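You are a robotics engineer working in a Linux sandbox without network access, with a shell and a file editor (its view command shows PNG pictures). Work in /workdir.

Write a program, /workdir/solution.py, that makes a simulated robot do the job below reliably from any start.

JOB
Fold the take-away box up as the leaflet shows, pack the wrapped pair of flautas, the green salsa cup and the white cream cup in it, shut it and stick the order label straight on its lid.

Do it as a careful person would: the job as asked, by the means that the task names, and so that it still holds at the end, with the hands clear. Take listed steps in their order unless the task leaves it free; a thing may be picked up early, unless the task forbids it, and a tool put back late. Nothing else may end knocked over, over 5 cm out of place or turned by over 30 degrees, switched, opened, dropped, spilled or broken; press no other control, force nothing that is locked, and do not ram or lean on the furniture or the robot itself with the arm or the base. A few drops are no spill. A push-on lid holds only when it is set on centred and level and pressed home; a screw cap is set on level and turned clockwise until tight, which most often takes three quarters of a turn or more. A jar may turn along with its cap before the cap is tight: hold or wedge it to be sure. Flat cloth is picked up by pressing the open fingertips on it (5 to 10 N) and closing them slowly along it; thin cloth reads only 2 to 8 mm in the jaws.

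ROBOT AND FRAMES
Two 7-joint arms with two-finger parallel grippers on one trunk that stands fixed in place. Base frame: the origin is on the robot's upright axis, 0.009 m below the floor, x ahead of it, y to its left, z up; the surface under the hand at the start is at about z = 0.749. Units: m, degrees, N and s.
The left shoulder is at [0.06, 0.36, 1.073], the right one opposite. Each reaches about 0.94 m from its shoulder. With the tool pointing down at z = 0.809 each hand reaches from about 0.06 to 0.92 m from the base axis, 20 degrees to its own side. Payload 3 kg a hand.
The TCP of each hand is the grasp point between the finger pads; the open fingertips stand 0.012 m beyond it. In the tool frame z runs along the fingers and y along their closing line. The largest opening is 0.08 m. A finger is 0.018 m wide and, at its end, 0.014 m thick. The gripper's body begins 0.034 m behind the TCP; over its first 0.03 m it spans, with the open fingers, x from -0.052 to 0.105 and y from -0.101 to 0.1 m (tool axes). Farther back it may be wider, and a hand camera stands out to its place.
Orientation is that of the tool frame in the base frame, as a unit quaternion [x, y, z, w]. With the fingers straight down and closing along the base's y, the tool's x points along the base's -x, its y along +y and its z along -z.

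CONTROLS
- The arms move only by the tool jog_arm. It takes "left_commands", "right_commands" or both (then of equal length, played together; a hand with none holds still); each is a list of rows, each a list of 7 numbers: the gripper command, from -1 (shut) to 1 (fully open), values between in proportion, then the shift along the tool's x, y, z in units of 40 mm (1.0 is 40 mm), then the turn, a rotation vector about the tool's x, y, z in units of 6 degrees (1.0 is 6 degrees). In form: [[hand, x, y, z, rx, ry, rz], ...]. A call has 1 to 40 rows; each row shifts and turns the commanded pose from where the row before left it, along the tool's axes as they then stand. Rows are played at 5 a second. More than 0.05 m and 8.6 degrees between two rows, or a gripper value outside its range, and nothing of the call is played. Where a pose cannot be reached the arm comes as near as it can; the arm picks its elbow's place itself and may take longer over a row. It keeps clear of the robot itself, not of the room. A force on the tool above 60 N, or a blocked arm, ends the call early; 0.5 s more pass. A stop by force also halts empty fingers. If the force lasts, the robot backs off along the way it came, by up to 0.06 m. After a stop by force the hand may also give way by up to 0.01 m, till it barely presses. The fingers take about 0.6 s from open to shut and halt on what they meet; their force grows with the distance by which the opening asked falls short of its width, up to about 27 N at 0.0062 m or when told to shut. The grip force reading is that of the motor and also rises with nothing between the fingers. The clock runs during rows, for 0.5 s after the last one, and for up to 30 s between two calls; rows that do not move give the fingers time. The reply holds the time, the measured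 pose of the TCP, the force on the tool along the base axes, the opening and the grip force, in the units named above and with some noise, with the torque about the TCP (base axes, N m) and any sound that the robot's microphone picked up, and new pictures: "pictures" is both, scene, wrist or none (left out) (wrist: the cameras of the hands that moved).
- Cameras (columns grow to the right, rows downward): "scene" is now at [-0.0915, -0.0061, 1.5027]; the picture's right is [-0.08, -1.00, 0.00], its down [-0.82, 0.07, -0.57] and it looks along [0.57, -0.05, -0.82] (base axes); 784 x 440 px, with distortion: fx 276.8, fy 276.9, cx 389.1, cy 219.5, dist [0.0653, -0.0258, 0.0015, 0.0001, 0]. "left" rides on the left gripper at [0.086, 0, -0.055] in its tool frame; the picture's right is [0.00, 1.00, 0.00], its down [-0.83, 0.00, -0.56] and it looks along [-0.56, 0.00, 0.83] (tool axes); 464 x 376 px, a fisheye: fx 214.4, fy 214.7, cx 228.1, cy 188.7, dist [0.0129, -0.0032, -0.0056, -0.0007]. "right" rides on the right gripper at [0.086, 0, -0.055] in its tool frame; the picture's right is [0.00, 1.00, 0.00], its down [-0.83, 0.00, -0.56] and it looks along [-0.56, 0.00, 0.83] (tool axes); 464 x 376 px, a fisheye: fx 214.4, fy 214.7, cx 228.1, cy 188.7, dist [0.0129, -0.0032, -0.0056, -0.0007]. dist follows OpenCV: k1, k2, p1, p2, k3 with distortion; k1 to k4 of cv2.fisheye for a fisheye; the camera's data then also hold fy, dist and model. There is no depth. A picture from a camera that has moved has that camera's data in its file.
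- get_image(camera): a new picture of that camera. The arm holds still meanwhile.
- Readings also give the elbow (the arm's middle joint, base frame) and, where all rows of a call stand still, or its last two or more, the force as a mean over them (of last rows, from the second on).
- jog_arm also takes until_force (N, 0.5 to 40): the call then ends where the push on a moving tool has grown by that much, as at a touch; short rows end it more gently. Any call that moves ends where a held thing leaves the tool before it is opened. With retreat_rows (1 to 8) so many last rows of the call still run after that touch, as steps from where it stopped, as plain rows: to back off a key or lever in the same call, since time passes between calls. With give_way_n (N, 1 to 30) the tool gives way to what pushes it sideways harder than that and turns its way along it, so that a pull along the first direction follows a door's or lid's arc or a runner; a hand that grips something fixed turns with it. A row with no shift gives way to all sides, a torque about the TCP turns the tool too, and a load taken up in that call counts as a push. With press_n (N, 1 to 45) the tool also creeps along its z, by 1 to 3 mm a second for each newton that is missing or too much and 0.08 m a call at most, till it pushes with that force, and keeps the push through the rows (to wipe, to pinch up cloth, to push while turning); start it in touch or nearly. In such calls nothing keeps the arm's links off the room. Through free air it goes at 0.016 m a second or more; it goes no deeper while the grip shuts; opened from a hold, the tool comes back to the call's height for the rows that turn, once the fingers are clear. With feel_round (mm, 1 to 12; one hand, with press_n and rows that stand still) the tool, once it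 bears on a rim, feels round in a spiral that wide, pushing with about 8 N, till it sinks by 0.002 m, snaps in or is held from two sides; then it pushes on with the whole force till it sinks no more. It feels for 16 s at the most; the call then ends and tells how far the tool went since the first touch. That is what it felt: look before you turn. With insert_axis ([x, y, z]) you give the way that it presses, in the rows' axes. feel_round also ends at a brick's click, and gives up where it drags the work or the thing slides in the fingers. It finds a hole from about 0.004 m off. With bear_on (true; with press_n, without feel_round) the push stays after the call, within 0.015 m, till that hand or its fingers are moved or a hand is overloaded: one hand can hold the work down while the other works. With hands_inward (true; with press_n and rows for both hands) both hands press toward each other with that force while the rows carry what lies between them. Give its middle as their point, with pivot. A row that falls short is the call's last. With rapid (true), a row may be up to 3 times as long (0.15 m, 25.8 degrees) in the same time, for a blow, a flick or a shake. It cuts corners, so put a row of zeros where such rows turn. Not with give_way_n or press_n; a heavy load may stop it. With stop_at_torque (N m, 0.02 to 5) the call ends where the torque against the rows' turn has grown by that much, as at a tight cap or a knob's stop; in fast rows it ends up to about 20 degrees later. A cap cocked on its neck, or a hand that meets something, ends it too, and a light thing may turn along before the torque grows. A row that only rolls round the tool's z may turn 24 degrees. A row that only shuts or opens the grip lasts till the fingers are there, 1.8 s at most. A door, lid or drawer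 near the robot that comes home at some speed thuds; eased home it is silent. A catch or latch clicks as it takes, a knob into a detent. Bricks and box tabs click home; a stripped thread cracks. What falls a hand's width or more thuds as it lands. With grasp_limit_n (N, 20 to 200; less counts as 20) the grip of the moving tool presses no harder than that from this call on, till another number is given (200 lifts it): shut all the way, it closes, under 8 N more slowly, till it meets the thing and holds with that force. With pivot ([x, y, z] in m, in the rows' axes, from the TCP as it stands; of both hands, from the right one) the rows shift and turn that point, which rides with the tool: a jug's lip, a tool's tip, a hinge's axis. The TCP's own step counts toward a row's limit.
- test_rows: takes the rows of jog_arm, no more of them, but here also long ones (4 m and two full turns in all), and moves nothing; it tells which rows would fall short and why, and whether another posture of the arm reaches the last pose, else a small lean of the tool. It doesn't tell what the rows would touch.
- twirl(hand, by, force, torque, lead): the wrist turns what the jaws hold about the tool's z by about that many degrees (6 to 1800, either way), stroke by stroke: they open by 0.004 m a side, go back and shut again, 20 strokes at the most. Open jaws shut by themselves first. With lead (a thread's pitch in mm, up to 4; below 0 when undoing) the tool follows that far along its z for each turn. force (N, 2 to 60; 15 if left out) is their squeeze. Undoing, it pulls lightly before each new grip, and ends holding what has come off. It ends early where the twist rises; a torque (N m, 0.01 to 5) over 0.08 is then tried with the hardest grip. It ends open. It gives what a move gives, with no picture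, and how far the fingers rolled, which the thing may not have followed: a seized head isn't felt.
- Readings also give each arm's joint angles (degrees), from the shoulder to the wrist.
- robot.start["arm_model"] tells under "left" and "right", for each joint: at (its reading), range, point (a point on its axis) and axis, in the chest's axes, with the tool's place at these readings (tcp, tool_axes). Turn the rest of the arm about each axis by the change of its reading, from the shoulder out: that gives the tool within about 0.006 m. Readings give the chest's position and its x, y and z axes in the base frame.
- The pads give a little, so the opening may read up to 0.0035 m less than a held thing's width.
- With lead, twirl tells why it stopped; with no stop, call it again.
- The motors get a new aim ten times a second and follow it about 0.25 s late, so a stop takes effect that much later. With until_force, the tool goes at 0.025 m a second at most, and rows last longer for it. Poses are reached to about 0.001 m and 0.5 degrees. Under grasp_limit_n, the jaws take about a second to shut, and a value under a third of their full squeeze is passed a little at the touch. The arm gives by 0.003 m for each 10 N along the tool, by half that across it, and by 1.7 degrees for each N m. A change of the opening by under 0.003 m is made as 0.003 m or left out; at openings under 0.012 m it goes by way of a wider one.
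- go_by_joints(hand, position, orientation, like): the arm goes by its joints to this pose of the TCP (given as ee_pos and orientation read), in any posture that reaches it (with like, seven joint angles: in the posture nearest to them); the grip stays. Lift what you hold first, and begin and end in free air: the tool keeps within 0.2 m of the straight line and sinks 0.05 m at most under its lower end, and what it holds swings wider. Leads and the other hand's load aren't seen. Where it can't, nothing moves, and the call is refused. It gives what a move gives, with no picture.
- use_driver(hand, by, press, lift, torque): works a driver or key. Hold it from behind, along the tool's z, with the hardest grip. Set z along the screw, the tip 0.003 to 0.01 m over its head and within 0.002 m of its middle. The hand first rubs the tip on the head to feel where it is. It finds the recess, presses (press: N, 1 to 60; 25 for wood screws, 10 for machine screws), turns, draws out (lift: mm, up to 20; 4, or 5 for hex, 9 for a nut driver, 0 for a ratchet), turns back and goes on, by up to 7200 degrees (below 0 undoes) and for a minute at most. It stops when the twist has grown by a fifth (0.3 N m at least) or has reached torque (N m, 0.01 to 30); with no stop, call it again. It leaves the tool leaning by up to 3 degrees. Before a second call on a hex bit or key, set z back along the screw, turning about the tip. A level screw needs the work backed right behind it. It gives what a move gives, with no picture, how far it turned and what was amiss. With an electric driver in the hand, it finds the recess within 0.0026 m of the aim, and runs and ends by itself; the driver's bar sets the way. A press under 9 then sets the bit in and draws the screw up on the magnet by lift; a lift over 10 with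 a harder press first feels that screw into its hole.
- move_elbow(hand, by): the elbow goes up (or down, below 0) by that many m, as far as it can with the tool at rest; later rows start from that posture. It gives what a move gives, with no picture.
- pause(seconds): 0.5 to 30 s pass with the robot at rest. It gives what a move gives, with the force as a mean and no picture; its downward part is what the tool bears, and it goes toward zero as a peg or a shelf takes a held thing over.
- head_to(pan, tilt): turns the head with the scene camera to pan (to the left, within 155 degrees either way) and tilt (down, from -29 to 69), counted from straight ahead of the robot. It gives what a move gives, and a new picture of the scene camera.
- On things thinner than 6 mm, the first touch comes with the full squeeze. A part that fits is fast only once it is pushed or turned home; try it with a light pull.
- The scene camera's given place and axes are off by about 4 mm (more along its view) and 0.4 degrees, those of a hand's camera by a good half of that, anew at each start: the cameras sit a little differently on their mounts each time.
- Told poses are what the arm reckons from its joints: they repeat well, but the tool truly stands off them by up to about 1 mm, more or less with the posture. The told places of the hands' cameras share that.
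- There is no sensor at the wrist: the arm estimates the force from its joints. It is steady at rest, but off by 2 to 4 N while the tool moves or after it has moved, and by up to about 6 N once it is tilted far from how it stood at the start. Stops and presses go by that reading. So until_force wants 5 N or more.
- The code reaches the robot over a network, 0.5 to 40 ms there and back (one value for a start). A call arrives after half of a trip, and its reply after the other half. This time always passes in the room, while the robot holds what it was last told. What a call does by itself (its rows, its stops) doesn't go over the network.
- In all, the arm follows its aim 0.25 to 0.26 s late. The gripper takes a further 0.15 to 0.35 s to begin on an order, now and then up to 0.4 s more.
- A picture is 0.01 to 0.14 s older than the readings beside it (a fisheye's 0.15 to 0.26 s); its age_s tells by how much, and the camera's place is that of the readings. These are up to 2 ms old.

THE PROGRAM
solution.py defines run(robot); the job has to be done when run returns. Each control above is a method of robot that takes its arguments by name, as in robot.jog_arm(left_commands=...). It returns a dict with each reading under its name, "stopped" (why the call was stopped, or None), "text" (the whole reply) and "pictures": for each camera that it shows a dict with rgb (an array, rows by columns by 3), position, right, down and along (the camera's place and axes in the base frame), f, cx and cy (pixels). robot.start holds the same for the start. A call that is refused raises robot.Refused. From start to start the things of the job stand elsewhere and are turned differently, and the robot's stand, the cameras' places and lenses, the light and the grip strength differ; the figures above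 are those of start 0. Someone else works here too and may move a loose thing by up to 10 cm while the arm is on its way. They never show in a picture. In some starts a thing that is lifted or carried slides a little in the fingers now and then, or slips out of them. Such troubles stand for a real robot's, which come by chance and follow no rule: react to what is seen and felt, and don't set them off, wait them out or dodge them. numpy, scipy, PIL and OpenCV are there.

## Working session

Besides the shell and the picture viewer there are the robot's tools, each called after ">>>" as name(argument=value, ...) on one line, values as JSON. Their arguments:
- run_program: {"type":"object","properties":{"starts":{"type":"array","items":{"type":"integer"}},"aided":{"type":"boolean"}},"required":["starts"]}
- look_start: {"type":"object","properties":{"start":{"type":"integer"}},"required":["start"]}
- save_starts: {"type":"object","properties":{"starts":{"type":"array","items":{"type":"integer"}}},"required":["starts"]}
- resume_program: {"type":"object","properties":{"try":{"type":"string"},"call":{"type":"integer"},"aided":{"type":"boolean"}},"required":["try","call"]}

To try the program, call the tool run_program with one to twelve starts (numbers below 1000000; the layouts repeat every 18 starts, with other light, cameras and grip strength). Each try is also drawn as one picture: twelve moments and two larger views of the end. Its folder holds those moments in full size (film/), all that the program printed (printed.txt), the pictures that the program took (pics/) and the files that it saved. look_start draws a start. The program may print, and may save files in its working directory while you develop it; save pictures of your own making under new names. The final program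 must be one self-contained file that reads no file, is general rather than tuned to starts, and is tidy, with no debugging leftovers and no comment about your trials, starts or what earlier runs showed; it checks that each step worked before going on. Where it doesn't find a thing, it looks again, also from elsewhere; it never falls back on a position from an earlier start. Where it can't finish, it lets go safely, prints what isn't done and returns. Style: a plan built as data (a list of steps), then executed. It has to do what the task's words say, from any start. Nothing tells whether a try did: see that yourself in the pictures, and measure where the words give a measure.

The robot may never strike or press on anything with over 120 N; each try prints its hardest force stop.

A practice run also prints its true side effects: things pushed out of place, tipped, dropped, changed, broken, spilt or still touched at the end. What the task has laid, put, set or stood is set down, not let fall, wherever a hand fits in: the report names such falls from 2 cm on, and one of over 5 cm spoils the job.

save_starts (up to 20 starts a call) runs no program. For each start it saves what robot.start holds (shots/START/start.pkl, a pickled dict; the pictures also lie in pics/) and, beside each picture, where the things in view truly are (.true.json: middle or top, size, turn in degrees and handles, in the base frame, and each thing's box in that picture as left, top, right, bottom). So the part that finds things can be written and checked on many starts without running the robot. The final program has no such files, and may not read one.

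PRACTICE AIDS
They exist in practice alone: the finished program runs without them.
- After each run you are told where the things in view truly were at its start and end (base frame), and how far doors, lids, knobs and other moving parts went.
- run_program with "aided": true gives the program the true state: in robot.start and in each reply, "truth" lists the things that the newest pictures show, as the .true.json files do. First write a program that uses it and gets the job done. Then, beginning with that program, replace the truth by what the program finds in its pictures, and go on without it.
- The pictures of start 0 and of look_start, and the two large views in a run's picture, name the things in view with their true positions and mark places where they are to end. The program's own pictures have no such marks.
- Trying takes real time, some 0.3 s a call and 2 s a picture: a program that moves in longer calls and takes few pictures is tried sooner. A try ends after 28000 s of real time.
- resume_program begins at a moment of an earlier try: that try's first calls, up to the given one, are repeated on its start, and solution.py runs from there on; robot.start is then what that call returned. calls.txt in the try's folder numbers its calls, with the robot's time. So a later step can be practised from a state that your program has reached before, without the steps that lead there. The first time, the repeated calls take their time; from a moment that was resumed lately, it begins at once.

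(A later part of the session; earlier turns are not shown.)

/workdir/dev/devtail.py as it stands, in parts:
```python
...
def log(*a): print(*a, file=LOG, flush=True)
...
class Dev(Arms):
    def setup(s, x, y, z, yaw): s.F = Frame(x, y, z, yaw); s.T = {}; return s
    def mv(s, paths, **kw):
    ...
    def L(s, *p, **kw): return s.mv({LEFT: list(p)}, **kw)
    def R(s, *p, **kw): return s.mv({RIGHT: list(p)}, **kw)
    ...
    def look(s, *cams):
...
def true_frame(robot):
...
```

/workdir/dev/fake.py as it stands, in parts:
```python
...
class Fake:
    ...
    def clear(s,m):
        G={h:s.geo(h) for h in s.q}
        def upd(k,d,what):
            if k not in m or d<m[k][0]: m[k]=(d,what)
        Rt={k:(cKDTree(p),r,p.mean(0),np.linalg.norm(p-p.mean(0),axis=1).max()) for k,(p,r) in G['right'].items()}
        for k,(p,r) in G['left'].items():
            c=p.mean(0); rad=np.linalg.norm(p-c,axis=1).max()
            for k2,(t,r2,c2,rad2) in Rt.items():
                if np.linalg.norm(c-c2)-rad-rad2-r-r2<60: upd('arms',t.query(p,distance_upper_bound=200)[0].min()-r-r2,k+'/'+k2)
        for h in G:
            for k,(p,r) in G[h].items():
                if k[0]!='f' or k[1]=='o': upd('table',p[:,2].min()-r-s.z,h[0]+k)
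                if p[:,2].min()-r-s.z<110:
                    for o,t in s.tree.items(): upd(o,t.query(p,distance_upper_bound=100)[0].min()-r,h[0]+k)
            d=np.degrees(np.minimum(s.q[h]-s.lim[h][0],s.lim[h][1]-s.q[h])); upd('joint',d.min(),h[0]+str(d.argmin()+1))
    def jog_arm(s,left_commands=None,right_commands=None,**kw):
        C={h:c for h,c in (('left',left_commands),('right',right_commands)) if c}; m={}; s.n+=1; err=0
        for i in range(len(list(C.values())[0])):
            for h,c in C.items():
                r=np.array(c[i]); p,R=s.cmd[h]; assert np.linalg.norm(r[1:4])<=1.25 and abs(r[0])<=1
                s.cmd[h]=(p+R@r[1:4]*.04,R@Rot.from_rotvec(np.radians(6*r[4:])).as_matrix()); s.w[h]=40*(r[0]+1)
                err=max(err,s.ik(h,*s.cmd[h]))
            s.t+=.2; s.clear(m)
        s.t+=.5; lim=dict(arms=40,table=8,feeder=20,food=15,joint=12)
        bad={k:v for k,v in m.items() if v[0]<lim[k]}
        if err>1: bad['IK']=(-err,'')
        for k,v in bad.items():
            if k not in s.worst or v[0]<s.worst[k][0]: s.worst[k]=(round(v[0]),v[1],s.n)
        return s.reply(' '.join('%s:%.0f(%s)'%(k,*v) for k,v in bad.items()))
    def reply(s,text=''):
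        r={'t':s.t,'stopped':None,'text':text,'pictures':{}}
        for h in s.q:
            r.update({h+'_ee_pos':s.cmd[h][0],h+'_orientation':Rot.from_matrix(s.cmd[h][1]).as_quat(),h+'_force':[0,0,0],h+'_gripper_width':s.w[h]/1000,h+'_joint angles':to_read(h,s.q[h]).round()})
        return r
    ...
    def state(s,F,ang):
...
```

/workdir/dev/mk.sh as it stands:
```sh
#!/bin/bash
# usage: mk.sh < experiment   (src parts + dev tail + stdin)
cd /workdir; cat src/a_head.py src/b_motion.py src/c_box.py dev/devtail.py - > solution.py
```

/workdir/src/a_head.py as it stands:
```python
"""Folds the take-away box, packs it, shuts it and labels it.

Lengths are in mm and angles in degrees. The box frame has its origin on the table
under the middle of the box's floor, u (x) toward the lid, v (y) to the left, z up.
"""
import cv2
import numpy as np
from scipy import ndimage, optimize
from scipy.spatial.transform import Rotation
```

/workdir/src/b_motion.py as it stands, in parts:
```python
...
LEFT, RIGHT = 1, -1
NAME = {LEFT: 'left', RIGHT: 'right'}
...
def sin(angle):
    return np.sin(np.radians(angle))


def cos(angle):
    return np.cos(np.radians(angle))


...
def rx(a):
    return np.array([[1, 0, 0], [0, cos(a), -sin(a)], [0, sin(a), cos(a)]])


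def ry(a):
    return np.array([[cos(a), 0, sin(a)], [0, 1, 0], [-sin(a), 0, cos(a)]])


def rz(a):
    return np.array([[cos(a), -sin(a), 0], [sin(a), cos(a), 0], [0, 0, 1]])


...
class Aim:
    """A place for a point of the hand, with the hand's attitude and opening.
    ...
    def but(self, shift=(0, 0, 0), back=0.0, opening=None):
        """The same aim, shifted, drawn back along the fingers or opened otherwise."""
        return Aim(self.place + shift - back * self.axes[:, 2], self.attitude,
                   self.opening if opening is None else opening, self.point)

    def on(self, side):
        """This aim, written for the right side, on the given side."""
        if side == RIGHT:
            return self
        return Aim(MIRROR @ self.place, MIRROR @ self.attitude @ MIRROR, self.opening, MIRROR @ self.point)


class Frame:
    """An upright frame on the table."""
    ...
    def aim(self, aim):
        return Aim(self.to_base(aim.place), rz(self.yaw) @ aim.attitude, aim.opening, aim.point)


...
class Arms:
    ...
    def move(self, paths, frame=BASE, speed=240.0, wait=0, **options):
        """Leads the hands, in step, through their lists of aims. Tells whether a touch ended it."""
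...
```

View /workdir/tmp/m.png

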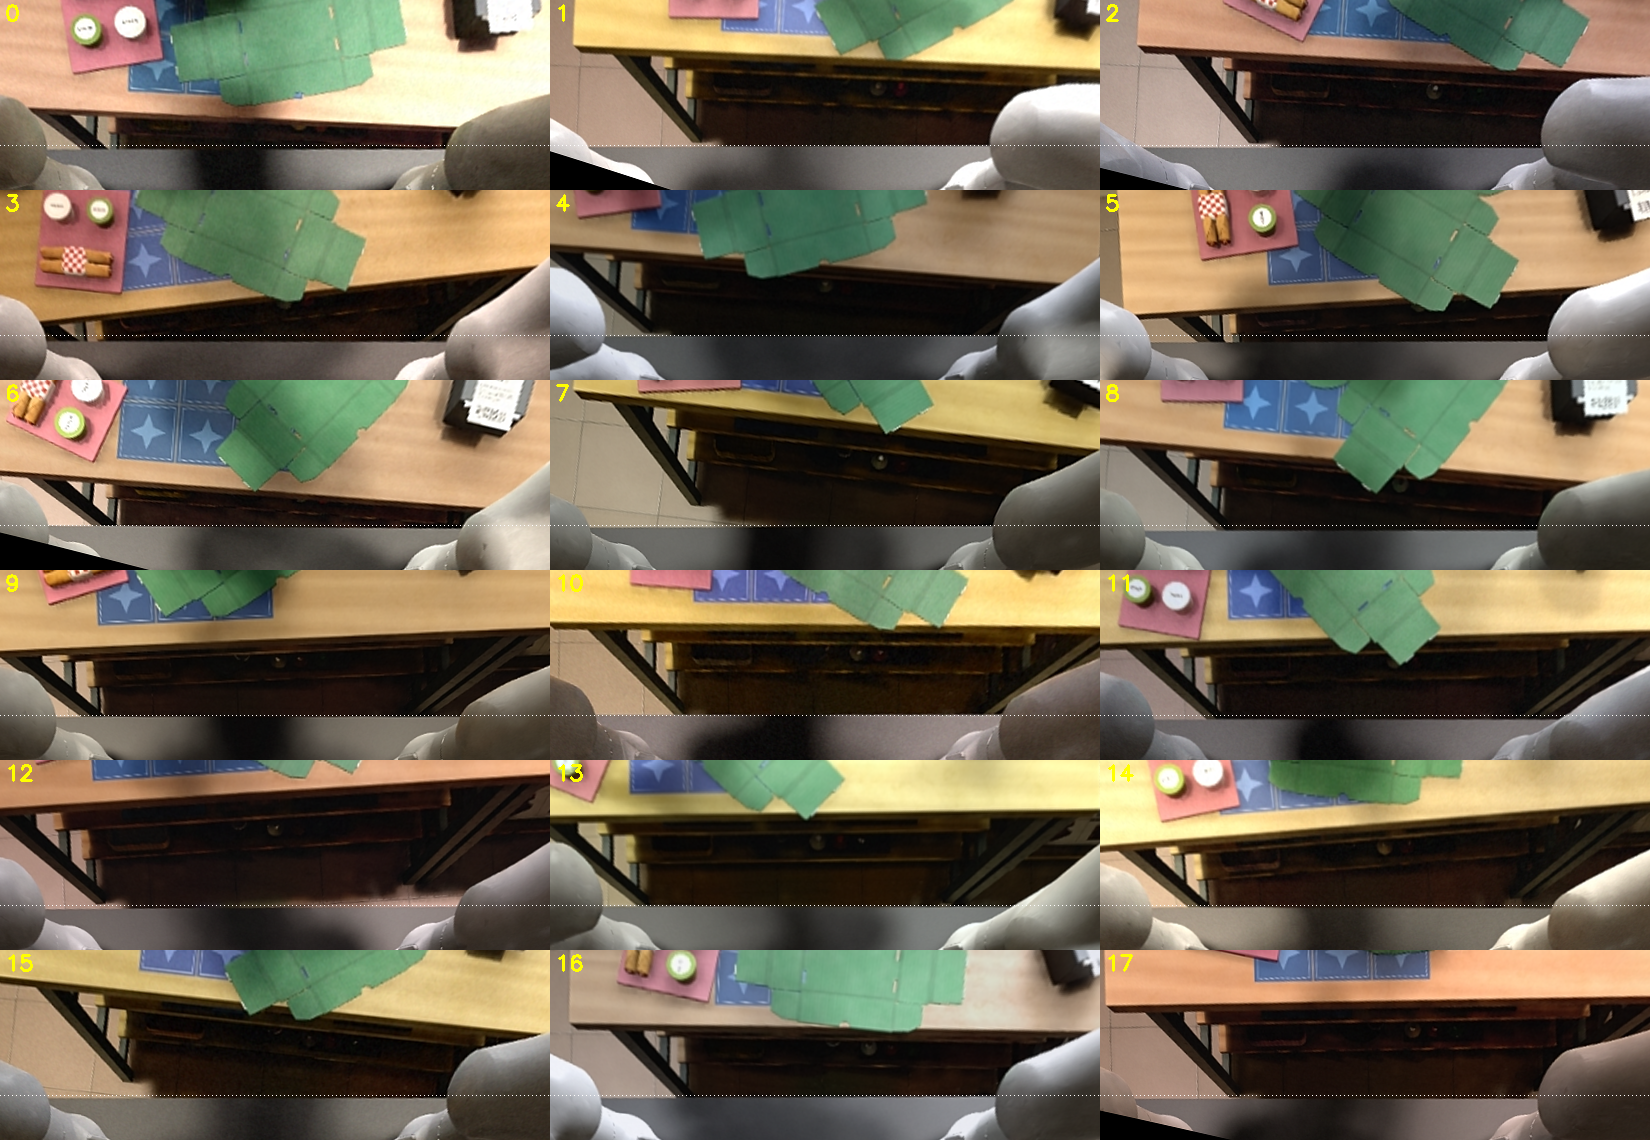

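```bash
cd /workdir; python - <<'E'
s=open('dev/fake.py').read()
s=s.replace("                if p[:,2].min()-r-s.z<110:","                upd('platform',np.hypot(np.maximum(p[:,0]-167,0),np.maximum(p[:,2]-740,0)).min()-r,h[0]+k)\n                if p[:,2].min()-r-s.z<110:").replace("joint=12)","joint=12,platform=20)")
s=s.replace("h+'_force':[0,0,0],","h+'_force':[0,0,0],h+'_grasp_force':0,")
open('dev/fake.py','w').write(s)
E
dev/mk.sh <<'E'
def main(robot):
    x, y, z, yaw = true_frame(robot); B = Dev(robot).setup(x, y, z, yaw)
    both = lambda *aims: {h: [a.on(h) for a in aims] for h in NAME}
    cage = Aim((133.5, -130.5, -1.2), rz(90))
    B.mv(both(cage.but((4, -11, 120)), cage.but((4, -11, 10))))
    B.mv(both(cage.but((4, -11, 0)), cage), speed=30)
    B.look('left', 'right')
    F0 = B.F; F1 = Frame(217 + 124.5 - 28, -90, z, -2.7)
    B.move({h: [Frame(*(F0.origin + s * (F1.origin - F0.origin)), F0.yaw + s * (F1.yaw - F0.yaw)).aim(cage.on(h)) for s in np.linspace(.1, 1, 10)] for h in NAME}, speed=70)
    B.F = F1
    B.mv(both(cage)); B.mv(both(cage.but((3, -8, 0)), cage.but((3, -8, 110))), speed=100)
    B.look('left', 'right')
    hold = Aim((92, -30, 2.6), ry(38), 80, (-9, 0, 0)); v = 50
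    def scoop(a, lean, r=184.5, up=10, side=0): return Aim((61.5 - r * cos(a), v, 1.3 + r * sin(a)), ry(-lean) @ rx(-side) @ rz(-90), 80, (0, -40, -up))
    def carry(th, al, w=0): return Aim((61.5 - 123 * cos(th) - 40 * cos(al), v, 1.3 + 123 * sin(th) + 40 * sin(al)), ry(al - 90) @ rx(-20) @ rz(-90), w, (0, 0, -6))
    B.mv({RIGHT: [hold.but((0, -60, 100)), hold.but((0, 0, 8))], LEFT: [Aim((-60, 130, 110), rz(-90), 80), scoop(0, 10, 192).but((0, 0, 30))]})
    B.R(hold.but((0, 0, -7)), speed=40)
    B.L(scoop(0, 10, 192), scoop(0, 10), speed=40); B.state()
    for a, lean, side in ((2, 16, 0), (5, 25, 0), (10, 35, 0), (20, 38, 8), (30, 38, 15), (42, 36, 20)):
        B.L(scoop(a, lean, side=side), speed=100); B.look('left')
    B.L(carry(54, 54, 80), speed=80); B.L(carry(54, 54), wait=2); B.look('left')
    for a in (70, 85):
        B.L(carry(a, a), speed=120); B.look('left')
    B.L(carry(70, 70), carry(55, 55), speed=120); B.look('left')
    B.R(hold.but((0, 0, 10)), hold.but((60, -150, 100)))
    for th, al in ((40, 58), (30, 65), (20, 72), (10, 80), (0, 90)):
        B.L(carry(th, al), speed=100); B.look('left', 'right')
E
python dev/fake.py 0 | grep -E ':|near'
```

```text
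t16 L [-123.    50.     1.3] w80.0 platform:5(lfB)
   #0 near lfB-front:1, rfA-back:1, rfB-back:1, rblock-lid:9
t16 L [-122.9   50.     7.7] w80.0 platform:15(lfB)
t17 L [-122.3   50.    17.4] w80.0 platform:18(lfB)
t24 L [  5.8  50.  154.5] w0.0 arms:11(body/w5)
t25 L [ 47.3  50.  163.7] w0.0 arms:-20(body/w5)
t26 L [-32.   50.  134.8] w0.0 arms:-14(body/w5) joint:9(l6)
t27 R [ 152.  -180.   102.6] w80.0 joint:9(l6)
t28 L [-53.9  50.  114.3] w0.0 joint:8(l6)
t29 L [-61.9  50.   99.1] w0.0 joint:10(l6)
t30 L [-66.4  50.   81.4] w0.0 joint:12(l6)
t30 L [-66.6  50.   62.1] w0.0 joint:9(l3)
t31 L [-61.5  50.   41.3] w0.0 joint:3(l3)
```

```bash
cd /workdir; sed -i 's/124.5 - 28/124.5 - 20/; s/(92, -30, 2.6), ry(38), 80, (-9, 0, 0)); v = 50/(95, -38, 2.6), ry(38), 80, (-9, 0, 0)); v = 65/; s/for a in (70, 85):/for a in (62,):/; s/B.L(carry(70, 70), carry(55, 55)/B.L(carry(55, 55)/' solution.py; python dev/fake.py 0 | grep -E ':|near' | head -8
```

```text
t16 L [-123.    65.     1.3] w80.0 platform:13(lfB)
   #0 near lfB-front:0, rfA-back:0, rfB-back:1, rblock-lid:9, rfB-right back ear:2
```

>>> run_program(starts=[0], aided=true)

```text
start 0: the program ran to its end; ended at 32 s after 47 calls; force stops 0; side effects: order box front is still touched; picture: runs/022_start0/film.png
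truly, at the start (base frame, m): take-away box middle [0.387, -0.082, 0.75], turned -80.0 degrees; wrapped pair of flautas middle [0.486, 0.282, 0.77], turned -81.0 degrees; take-away box inside top [0.391, -0.081, 0.752], turned -80.0 degrees; green salsa cup middle [0.379, 0.308, 0.769], turned -81.0 degrees; white cream cup middle [0.393, 0.223, 0.769], turned -81.0 degrees; order label middle [0.407, -0.47, 0.824], turned -85.0 degrees; pink prep board middle [0.428, 0.272, 0.753], turned -81.0 degrees; take-away box right back ear middle [0.498, -0.187, 0.75], turned to 0.0 degrees (shut 90.0, open 0.0); take-away box right outer wall middle [0.409, -0.21, 0.75], turned to 0.0 degrees (shut 90.0, open 0.0); take-away box right wall top middle [0.415, -0.244, 0.75], turned to 0.0 degrees (shut 90.0, open 0.0); take-away box right lid wing middle [0.588, -0.159, 0.75], turned to 0.0 degrees (shut 90.0, open 0.0); take-away box back wall middle [0.478, -0.066, 0.75], turned to -0.0 degrees (shut 90.0, open 0.0); take-away box right inner wall middle [0.42, -0.278, 0.75], turned to 0.0 degrees (shut 90.0, open 0.0); striped tortilla cloth middle [0.624, 0.428, 0.767], its own corners [[0.728, 0.387, 0.753], [0.68, 0.469, 0.755], [0.574, 0.402, 0.756], [0.661, 0.422, 0.771]], 19% lying open; take-away box lid middle [0.568, -0.051, 0.75], turned to -0.0 degrees (shut 90.0, open 0.0); take-away box right front ear middle [0.317, -0.218, 0.75], turned to -0.0 degrees (shut 90.0, open 0.0)
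truly, at the end (base frame, m): take-away box middle [0.323, -0.086, 0.75], turned -93.0 degrees; wrapped pair of flautas middle [0.486, 0.282, 0.77], turned -81.0 degrees; take-away box inside top [0.327, -0.086, 0.752], turned -93.0 degrees; green salsa cup middle [0.379, 0.308, 0.769], turned -81.0 degrees; white cream cup middle [0.393, 0.223, 0.769], turned -81.0 degrees; order label middle [0.407, -0.47, 0.824], turned -85.0 degrees; take-away box left front ear middle [0.266, 0.039, 0.78], turned to 0.0 degrees (shut 90.0, open 0.0); take-away box front wall middle [0.261, -0.084, 0.781], turned to 89.0 degrees (shut 90.0, open 0.0); take-away box left outer wall middle [0.328, 0.044, 0.75], turned to 0.7 degrees (shut 90.0, open 0.0); take-away box right lid wing middle [0.495, -0.204, 0.795], turned to 0.1 degrees (shut 90.0, open 0.0); take-away box left wall top middle [0.33, 0.078, 0.751], turned to 0.0 degrees (shut 90.0, open 0.0); take-away box right back ear middle [0.407, -0.212, 0.761], turned to 0.0 degrees (shut 90.0, open 0.0); take-away box left inner wall middle [0.331, 0.113, 0.751], turned to 0.0 degrees (shut 90.0, open 0.0); take-away box left back ear middle [0.418, 0.032, 0.761], turned to 0.2 degrees (shut 90.0, open 0.0); take-away box back wall middle [0.414, -0.09, 0.762], turned to 21.1 degrees (shut 90.0, open 0.0); take-away box right front ear middle [0.255, -0.206, 0.78], turned to 0.0 degrees (shut 90.0, open 0.0)
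truly, parts that move: take-away box right back ear turns from 90 (shut) to 0 (open) degrees: 0 at the start, 0 to 0 on the way, 0 at the end; take-away box right outer wall turns from 90 (shut) to 0 (open) degrees: 0 at the start, 0 to 1.4 on the way, 0.8 at the end; take-away box right wall top turns from 90 (shut) to 0 (open) degrees: 0 at the start, 0 to 0 on the way, 0 at the end; take-away box right lid wing turns from 90 (shut) to 0 (open) degrees: 0 at the start, 0 to 0.1 on the way, 0.1 at the end; take-away box back wall turns from 90 (shut) to 0 (open) degrees: -0 at the start, -0 to 59.5 on the way, 21.1 at the end; take-away box right inner wall turns from 90 (shut) to 0 (open) degrees: 0 at the start, 0 to 0 on the way, 0 at the end; take-away box lid turns from 90 (shut) to 0 (open) degrees: -0 at the start, -0 to 0.4 on the way, 0.4 at the end; take-away box right front ear turns from 90 (shut) to 0 (open) degrees: -0 at the start, -0 to -0 on the way, 0 at the end
```

```bash
cd /workdir; cat > dev/last.sh <<'E'
for d in $(ls -d /workdir/runs/* | tail -${1:-1}); do echo $d; cat $d/log.txt | tr '\n' '~' | sed 's/~      / /g' | tr '~' '\n' | tr -s ' ' | sed 's/\. / /g; s/\.\]/]/g; s/\[ /[/g'; tail -5 $d/printed.txt; done; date
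E
dev/last.sh
```

```text
/workdir/runs/022_start0
t4 L [137.5 141.5 8.8] d[-0.7 -0.3 -0.2] e0.2 w0.0 F[0.7 -1.1 1.6] ; R [137.5 -141.5 8.8] d[0.1 0.2 0 ] e0.2 w0.0 F[-0.7 0.9 1.6] 
t5 L [133.5 130.5 -1.2] d[0.1 0.3 1.5] e0.2 w0.0 F[0.6 3.5 7.2] ; R [133.5 -130.5 -1.2] d[0.6 -0.7 1 ] e0.2 w0.0 F[0.7 -3.8 5.4] box [0 0 1] y0 t0 
t8 L [133.5 130.5 -1.2] d[0.3 0.6 1.6] e0.3 w0.0 F[3.1 5.5 7.3] ; R [133.5 -130.5 -1.2] d[0.7 -0.3 1 ] e0.4 w0.0 F[3.2 1.1 5 ] 
t10 L [136.5 138.5 108.8] d[-0.5 -0.1 -1 ] e0.4 w0.0 F[0.6 -0.2 -0.2] ; R [136.5 -138.5 108.8] d[0.2 -0.5 -0.5] e0.2 w0.0 F[-1.1 -0.3 2.1] box [-0.6 2 1 ] y-0 t0 
t14 R [95 -38 10.6] d[-0 0.4 -0.6] e0.3 w79.9 F[0.4 -1.7 2 ] ; L [-130.5 65 31.3] d[-1.2 -0.8 0.1] e0.3 w79.9 F[0.5 1.2 0.8] 
t14 R [95 -38 -4.4] d[-0.4 0 6.8] e0.4 w79.9 F[-7.2 -1.2 24.1] 
t16 L [-123 65 1.3] d[-1.1 -0.6 -0.8] e0.3 w79.9 F[-2 0.2 0.8] 
t17 L [-122.9 65 7.7] d[-0.8 -0.4 -0.3] e0.2 w79.9 F[-0.8 1.4 0.1] box [0.4 2 3 ] y-0 t2 BW=2
t18 L [-122.3 65 17.4] d[-0.9 -0.7 0.3] e0.3 w79.9 F[-1.4 2.5 0.9] box [1.4 3.1 6 ] y-0 t5 BW=4.5 FW=1.1 LOW=0.6 ROW=0.8
t19 L [-120.2 65 33.3] d[-0.7 -0.2 0.3] e0.2 w79.9 F[-1.2 1.6 0 ] box [2.4 3.1 11 ] y-0 t9 BW=8.9 FW=2.8 LOW=1.1 ROW=1.3
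t20 L [-111.9 65 64.4] d[-1.1 -0.4 -0.6] e0.3 w79.9 F[0.7 1.9 -0.7] box [4.4 3.2 20 ] y-0 t18 BW=17.8 FW=4.9 LOW=1.1 ROW=1.3
t20 L [-98.3 65 93.5] d[-1.1 0.5 -0.7] e0.2 w79.9 F[-0.2 1.7 1.6] box [8.3 3.4 30 ] y-0 t28 BW=27.5 FW=5.3 LOW=1.1 ROW=1.3
t21 L [-75.6 65 124.8] d[-0.8 -0.1 -0.9] e0.2 w79.9 F[-1.9 1 0.1] box [16.4 2.8 41 ] y-0 t40 BW=39.3 FW=5.3 LOW=1.1 ROW=1.4
t22 L [-34.3 65 133.2] d[-0.7 -0.2 -0.5] e0.2 w79.9 F[-0.4 0.9 1 ] 
t24 L [-34.3 65 133.2] d[-1.2 -0.1 -0.3] e0.4 w3.0 F[-0.4 1.1 1.1] box [26.4 3.2 50 ] y-0 t52 BW=52.1 FW=1.8 LOW=1.1 ROW=1.4
t25 L [-15 65 145.2] d[-1.6 -0.4 -0.1] e0.5 w3.0 F[-3.7 0.4 4.5] box [32.4 3.5 55 ] y-0 t60 BW=59.5 FW=2.9 LOW=1.1 ROW=1.4
t26 L [-32 65 134.8] d[-1.5 -0 -0.3] e0.3 w3.0 F[-0.5 -0.4 1.8] box [26.4 3.2 51 ] y-0 t53 BW=52.7 FW=2.6 LOW=1.1 ROW=1.4
t28 R [155 -188 102.6] d[-0 0.4 -0.8] e0.2 w79.9 F[1.1 -2 1.4] 
t29 L [-53.9 65 114.3] d[-0.8 -0.5 -0.1] e0.7 w3.0 F[-0 0.3 2.9] box [16.3 3.8 40 ] y-0 t39 FW=16.8 LOW=1 ROW=0.9
t29 L [-61.9 65 99.1] d[-0.4 0.3 -0 ] e0.6 w3.0 F[-0.3 0.1 4.1] box [10.3 3.5 32 ] y-0 t29 FW=33.9 LOW=1 ROW=0.9
t30 L [-66.4 65 81.4] d[0.2 -0.2 -0.3] e0.6 w3.0 F[0.5 -0.3 3.4] box [6.4 3.3 22 ] y-0 t19 FW=51.2 LOW=1 ROW=0.8
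t31 L [-66.6 65 62.1] d[-0.7 -0.2 -0.4] e0.4 w3.0 F[0.1 -0.7 2.7] box [2.4 3.1 11 ] y-0 t9 BW=21.2 FW=69.7 LOW=1
t32 L [-61.5 65 41.3] d[-0.1 -0.2 1.8] e0.4 w3.0 F[0.4 -0.7 9.4] box [1.3 4.1 1 ] y-0 t0 BW=21.1 FW=89 LOW=0.7
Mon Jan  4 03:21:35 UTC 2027
```

```bash
cd /workdir && ls && ls dev src runs
```

```text
dev
pics
runs
shots
solution.py
src
start0
tmp
dev:
cam.py
devtail.py
fake.py
kin.py
last.sh
lib0.py
lib1.py
lib2.py
mk.sh
mont.py
r1.py
r2.py
r3.py
r4.py

runs:
002_start4
004_start14
005_start14
006_start14
007_start14
008_start14
009_start14
010_start14
011_start14
012_start14
013_start14
014_start17
015_start14
016_start14
017_start14
018_start14
019_start14
020_start14
021_start10
021_start14
021_start15
022_start0

src:
a_head.py
b_motion.py
c_box.py
```

```bash
cd /workdir && cat solution.py
```

```text
"""Folds the take-away box, packs it, shuts it and labels it.

Lengths are in mm and angles in degrees. The box frame has its origin on the table
under the middle of the box's floor, u (x) toward the lid, v (y) to the left, z up.
"""
import cv2
import numpy as np
from scipy import ndimage, optimize
from scipy.spatial.transform import Rotation


# ---------------------------------------------------------------- poses and motion

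LEFT, RIGHT = 1, -1
NAME = {LEFT: 'left', RIGHT: 'right'}
TIP = 12.0
DOWN = np.diag([-1.0, 1.0, -1.0])
MIRROR = np.diag([1.0, -1.0, 1.0])


class Trouble(Exception):
    """A step did not go as planned."""


def sin(angle):
    return np.sin(np.radians(angle))


def cos(angle):
    return np.cos(np.radians(angle))


def wrap(angle, period=360.0):
    return (angle + period / 2) % period - period / 2


def rx(a):
    return np.array([[1, 0, 0], [0, cos(a), -sin(a)], [0, sin(a), cos(a)]])


def ry(a):
    return np.array([[cos(a), 0, sin(a)], [0, 1, 0], [-sin(a), 0, cos(a)]])


def rz(a):
    return np.array([[cos(a), -sin(a), 0], [sin(a), cos(a), 0], [0, 0, 1]])


def turn_between(a, b):
    """The rotation vector, in a's axes, that turns a into b."""
    return Rotation.from_matrix(a.T @ b).as_rotvec(degrees=True)


class Aim:
    """A place for a point of the hand, with the hand's attitude and opening.

    The attitude is the turn from the upright hand that has its camera toward -x.
    The point is given in tool axes from the middle between the fingertips.
    """

    def __init__(self, place, attitude, opening=0.0, point=(0, 0, 0)):
        self.place = np.array(place, float)
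        self.attitude = attitude
        self.opening = opening
        self.point = np.array(point, float)

    @property
    def axes(self):
        return self.attitude @ DOWN

    def at(self, point):
        return self.place + self.axes @ (np.array(point, float) - self.point)

    def but(self, shift=(0, 0, 0), back=0.0, opening=None):
        """The same aim, shifted, drawn back along the fingers or opened otherwise."""
        return Aim(self.place + shift - back * self.axes[:, 2], self.attitude,
                   self.opening if opening is None else opening, self.point)

    def on(self, side):
        """This aim, written for the right side, on the given side."""
        if side == RIGHT:
            return self
        return Aim(MIRROR @ self.place, MIRROR @ self.attitude @ MIRROR, self.opening, MIRROR @ self.point)


class Frame:
    """An upright frame on the table."""

    def __init__(self, x, y, z, yaw):
        self.origin = np.array([x, y, z], float)
        self.yaw = float(yaw)

    def to_base(self, points):
        return np.asarray(points, float) @ rz(self.yaw).T + self.origin

    def from_base(self, points):
        return (np.asarray(points, float) - self.origin) @ rz(self.yaw)

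    def aim(self, aim):
        return Aim(self.to_base(aim.place), rz(self.yaw) @ aim.attitude, aim.opening, aim.point)


BASE = Frame(0, 0, 0, 0)


def lean_and_yaw(attitude, side):
    """Splits an attitude into a lean and a yaw within the wrist's range on that side."""
    up = attitude[:, 2]
    axis = np.array([-up[1], up[0], 0.0])
    lean = axis * np.arctan2(np.hypot(*up[:2]), up[2]) / max(np.hypot(*up[:2]), 1e-9)
    rest = Rotation.from_rotvec(-lean).as_matrix() @ attitude
    return lean, wrap(np.degrees(np.arctan2(rest[1, 0], rest[0, 0])) + 80 * side) - 80 * side


class Arms:
    """Turns lists of aims into rows, and keeps the commanded poses and the last readings."""

    def __init__(self, robot):
        self.robot = robot
        self.reading = robot.start
        self.aim = {side: self.measured(side, 80.0 if self.width(side) > 40 else 0.0) for side in NAME}

    def measured(self, side, opening=None):
        axes = Rotation.from_quat(self.reading[NAME[side] + '_orientation']).as_matrix()
        place = 1000 * np.array(self.reading[NAME[side] + '_ee_pos']) + TIP * axes[:, 2]
        return Aim(place, axes @ DOWN, self.aim[side].opening if opening is None else opening)

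    def width(self, side):
        return 1000 * self.reading[NAME[side] + '_gripper_width']

    def force(self, side):
        return np.array(self.reading.get(NAME[side] + '_mean force', self.reading[NAME[side] + '_force']))

    @staticmethod
    def rows(side, start, end, count):
        (lean0, yaw0), (lean1, yaw1) = lean_and_yaw(start.attitude, side), lean_and_yaw(end.attitude, side)
        origin, last, rows = start.at(end.point), start, []
        for share in np.arange(1, count + 1) / count:
            lean = Rotation.from_rotvec(lean0 + share * (lean1 - lean0)).as_matrix()
            aim = Aim(origin + share * (end.place - origin), lean @ rz(yaw0 + share * (yaw1 - yaw0)), point=end.point)
            shift = (aim.at((0, 0, -TIP)) - last.at((0, 0, -TIP))) @ last.axes
            rows.append([end.opening / 40 - 1, *(shift / 40), *(turn_between(last.axes, aim.axes) / 6)])
            last = aim
        return np.array(rows)

    def row_count(self, side, start, end, speed):
        count = max(1, int(np.ceil(np.linalg.norm(end.place - start.at(end.point)) / (speed / 5))))
        while True:
            rows = self.rows(side, start, end, count)
            if np.linalg.norm(rows[:, 1:4], axis=1).max() < 1.2 and np.linalg.norm(rows[:, 4:], axis=1).max() < 1.4:
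                return count
            count += 1

    def move(self, paths, frame=BASE, speed=240.0, wait=0, **options):
        """Leads the hands, in step, through their lists of aims. Tells whether a touch ended it."""
        paths = {side: [self.aim[side]] + [frame.aim(aim) for aim in path] for side, path in paths.items()}
        rows = {side: [] for side in paths}
        for i in range(max(map(len, paths.values())) - 1):
            legs = {side: (path[min(i, len(path) - 1)], path[min(i + 1, len(path) - 1)]) for side, path in paths.items()}
            count = max(self.row_count(side, *leg, speed) for side, leg in legs.items())
            for side, leg in legs.items():
                rows[side] += self.rows(side, *leg, count).tolist()
        for side, path in paths.items():
            rows[side] += [[path[-1].opening / 40 - 1] + [0.0] * 6] * wait
            self.aim[side] = path[-1]
        for first in range(0, len(rows[side]), 40):
            commands = {NAME[side] + '_commands': rows[side][first:first + 40] for side in rows}
            self.reading = self.robot.jog_arm(**commands, **options)
            if self.reading['stopped']:
                self.aim = {side: self.measured(side) for side in NAME}
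                if 'until_force' in options and 'as much as was asked' in self.reading['stopped']:
                    return True
                raise Trouble(self.reading['stopped'])
        return False


# ---------------------------------------------------------------- the box's cut

CARD = 2.6
HALF_DEPTH, HALF_WIDTH, WALL = 61.5, 98.3, 63.0


def cut_pattern():
    """The panels of the flat blank: name -> (parent, point on the crease, crease axis, outline)."""
    def both_sides(half):
        return half + [(u, -v) for u, v in reversed(half)]

    def both_ends(half):
        return half + [(-u, v) for u, v in reversed(half)]

    panels = {
        'floor': (None, None, None, both_sides([(-61.5, 98.3), (61.5, 98.3)])),
        'front': ('floor', (-61.5, 0), (0, 1), both_sides([(-114.5, 3), (-118, 8), (-124.5, 10), (-124.5, 95), (-61.5, 95)])),
        'back': ('floor', (61.5, 0), (0, -1), both_sides([(61.5, 95), (124.5, 95)])),
        'lid': ('back', (124.5, 0), (0, -1), both_sides([(124.5, 87), (244, 87)])),
        'tuck': ('lid', (244, 0), (0, -1), both_sides([(244, 81), (284, 81), (294, 76), (300, 65)])),
    }
    ear = [(63.5, 95), (63.5, 150), (105, 150), (119, 127), (121, 95)]
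    wing = [(127.5, 87), (131, 100), (137, 110), (147, 120), (160, 130), (177, 140), (218, 140), (237, 87)]
    for side, name in NAME.items():
        for panel, parent, crease, outline in (
                ('front ear', 'front', 95, [(-u, v) for u, v in ear]),
                ('back ear', 'back', 95, ear),
                ('wing', 'lid', 87, wing),
                ('outer', 'floor', 98.3, both_ends([(61.5, 98.3), (61.5, 161.3)])),
                ('top', name + ' outer', 161.3, both_ends([(58, 161.3), (58, 168)])),
                ('inner', name + ' top', 168, both_ends([(58, 168), (55.5, 227.5)]))):
            panels[f'{name} {panel}'] = (parent, (0, side * crease), (side, 0), [(u, side * v) for u, v in outline])
    return panels


PANELS = cut_pattern()


def folded(angles):
    """The panels' outlines in the box frame, with the creases bent by these angles."""
    placed, outlines = {}, {}
    for name, (parent, crease, axis, outline) in PANELS.items():
        turn, shift = np.eye(3), np.array([0, 0, CARD / 2])
        if parent:
            bend = ry(axis[1] * angles.get(name, 0)) if axis[1] else rx(axis[0] * angles.get(name, 0))
            turn, shift = placed[parent]
            turn, shift = turn @ bend, shift + turn @ (np.eye(3) - bend) @ (*crease, 0)
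        placed[name] = turn, shift
        outlines[name] = np.array(outline, float) @ turn[:, :2].T + shift
    return outlines


# ---- dev only
np.set_printoptions(precision=1, suppress=True, linewidth=200)
LOG = open('log.txt', 'w')
def log(*a): print(*a, file=LOG, flush=True)
def short(n): return ''.join(w[0] for w in n.split()[2:]).upper()
class Dev(Arms):
    def setup(s, x, y, z, yaw): s.F = Frame(x, y, z, yaw); s.T = {}; return s
    def mv(s, paths, **kw):
        try: r = s.move(paths, s.F, **kw)
        finally:
            known = ('t:', 'left_', 'right_', 'chest', 'head', 'left joints', 'right joints')
            ex = ' | '.join(l[:170] for l in s.reading['text'].split('\n') if l and not l.startswith(known)).replace('the force on the tool changed by as much as was asked; the commanded pose now lies on the row', 'TOUCH')
            o = []
            for h, p in paths.items():
                if not p: continue
                a = s.F.aim(p[-1]); m = s.measured(h)
                o.append('%s %s d%s e%.1f w%.1f F%s' % (NAME[h][0].upper(), p[-1].place, s.F.from_base(m.at(a.point)) - p[-1].place, np.linalg.norm(turn_between(m.axes, a.axes)), s.width(h), s.force(h) @ rz(s.F.yaw)))
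                print(h, list(m.place), Rotation.from_matrix(m.axes).as_quat().tolist(), list(s.reading[NAME[h] + '_joint angles']), file=open('joints.txt', 'a'))
            log('t%.0f' % s.reading['t'], ' ; '.join(o), ex)
        return r
    def L(s, *p, **kw): return s.mv({LEFT: list(p)}, **kw)
    def R(s, *p, **kw): return s.mv({RIGHT: list(p)}, **kw)
    def H(s, h, *p, **kw): return s.mv({h: list(p)}, **kw)
    def here(s, h, point=(0, 0, 0)): return s.F.from_base(s.measured(h).at(point))
    def state(s, **a):
        if type(s.robot).__name__ == 'Fake': s.robot.state(s.F, {k.replace('_', ' '): v for k, v in a.items()})
    def look(s, *cams):
        T = {}
        for c in cams or ('scene',):
            for t in s.robot.get_image(camera=c).get('truth', []): T[t['name']] = t
        s.T = T; o = []
        for t in T.values():
            if 'now' in t and abs(t['now']) > 0.5: o.append('%s=%g' % (short(t['name']), t['now']))
        b = T.get('take-away box')
        log('     ', 'box %s y%.0f t%s' % (s.F.from_base(1000 * np.array(b['centre'])), wrap(b['yaw'] + 90 - s.F.yaw, 180), b['tilt']) if b else '', ' '.join(sorted(o)))
        return T
    def ang(s, n):
        for t in s.T.values():
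            if 'now' in t and short(t['name']) == n: return t['now']
def run(robot):
    try: main(robot)
    except Trouble as e: log('TROUBLE', e)

def true_frame(robot):
    th = {t['name']: t for t in robot.start['truth']}
    b = th['take-away box']; c = np.array(b['centre'][:2]); a = b['yaw'] + 90
    for n, d in (('tuck flap', 0), ('left inner wall', 90), ('right inner wall', -90), ('lid', 0)):
        if 'take-away box ' + n in th:
            q = np.array(th['take-away box ' + n]['centre'][:2]) - c; a = wrap(np.degrees(np.arctan2(q[1], q[0])) - d); break
    return 1000 * c[0], 1000 * c[1], 1000 * b['centre'][2] - 1, a

def main(robot):
    x, y, z, yaw = true_frame(robot); B = Dev(robot).setup(x, y, z, yaw)
    both = lambda *aims: {h: [a.on(h) for a in aims] for h in NAME}
    cage = Aim((133.5, -130.5, -1.2), rz(90))
    B.mv(both(cage.but((4, -11, 120)), cage.but((4, -11, 10))))
    B.mv(both(cage.but((4, -11, 0)), cage), speed=30)
    B.look('left', 'right')
    F0 = B.F; F1 = Frame(217 + 124.5 - 20, -90, z, -2.7)
    B.move({h: [Frame(*(F0.origin + s * (F1.origin - F0.origin)), F0.yaw + s * (F1.yaw - F0.yaw)).aim(cage.on(h)) for s in np.linspace(.1, 1, 10)] for h in NAME}, speed=70)
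    B.F = F1
    B.mv(both(cage)); B.mv(both(cage.but((3, -8, 0)), cage.but((3, -8, 110))), speed=100)
    B.look('left', 'right')
    hold = Aim((95, -38, 2.6), ry(38), 80, (-9, 0, 0)); v = 65
    def scoop(a, lean, r=184.5, up=10, side=0): return Aim((61.5 - r * cos(a), v, 1.3 + r * sin(a)), ry(-lean) @ rx(-side) @ rz(-90), 80, (0, -40, -up))
    def carry(th, al, w=0): return Aim((61.5 - 123 * cos(th) - 40 * cos(al), v, 1.3 + 123 * sin(th) + 40 * sin(al)), ry(al - 90) @ rx(-20) @ rz(-90), w, (0, 0, -6))
    B.mv({RIGHT: [hold.but((0, -60, 100)), hold.but((0, 0, 8))], LEFT: [Aim((-60, 130, 110), rz(-90), 80), scoop(0, 10, 192).but((0, 0, 30))]})
    B.R(hold.but((0, 0, -7)), speed=40)
    B.L(scoop(0, 10, 192), scoop(0, 10), speed=40); B.state()
    for a, lean, side in ((2, 16, 0), (5, 25, 0), (10, 35, 0), (20, 38, 8), (30, 38, 15), (42, 36, 20)):
        B.L(scoop(a, lean, side=side), speed=100); B.look('left')
    B.L(carry(54, 54, 80), speed=80); B.L(carry(54, 54), wait=2); B.look('left')
    for a in (62,):
        B.L(carry(a, a), speed=120); B.look('left')
    B.L(carry(55, 55), speed=120); B.look('left')
    B.R(hold.but((0, 0, 10)), hold.but((60, -150, 100)))
    for th, al in ((40, 58), (30, 65), (20, 72), (10, 80), (0, 90)):
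        B.L(carry(th, al), speed=100); B.look('left', 'right')
```

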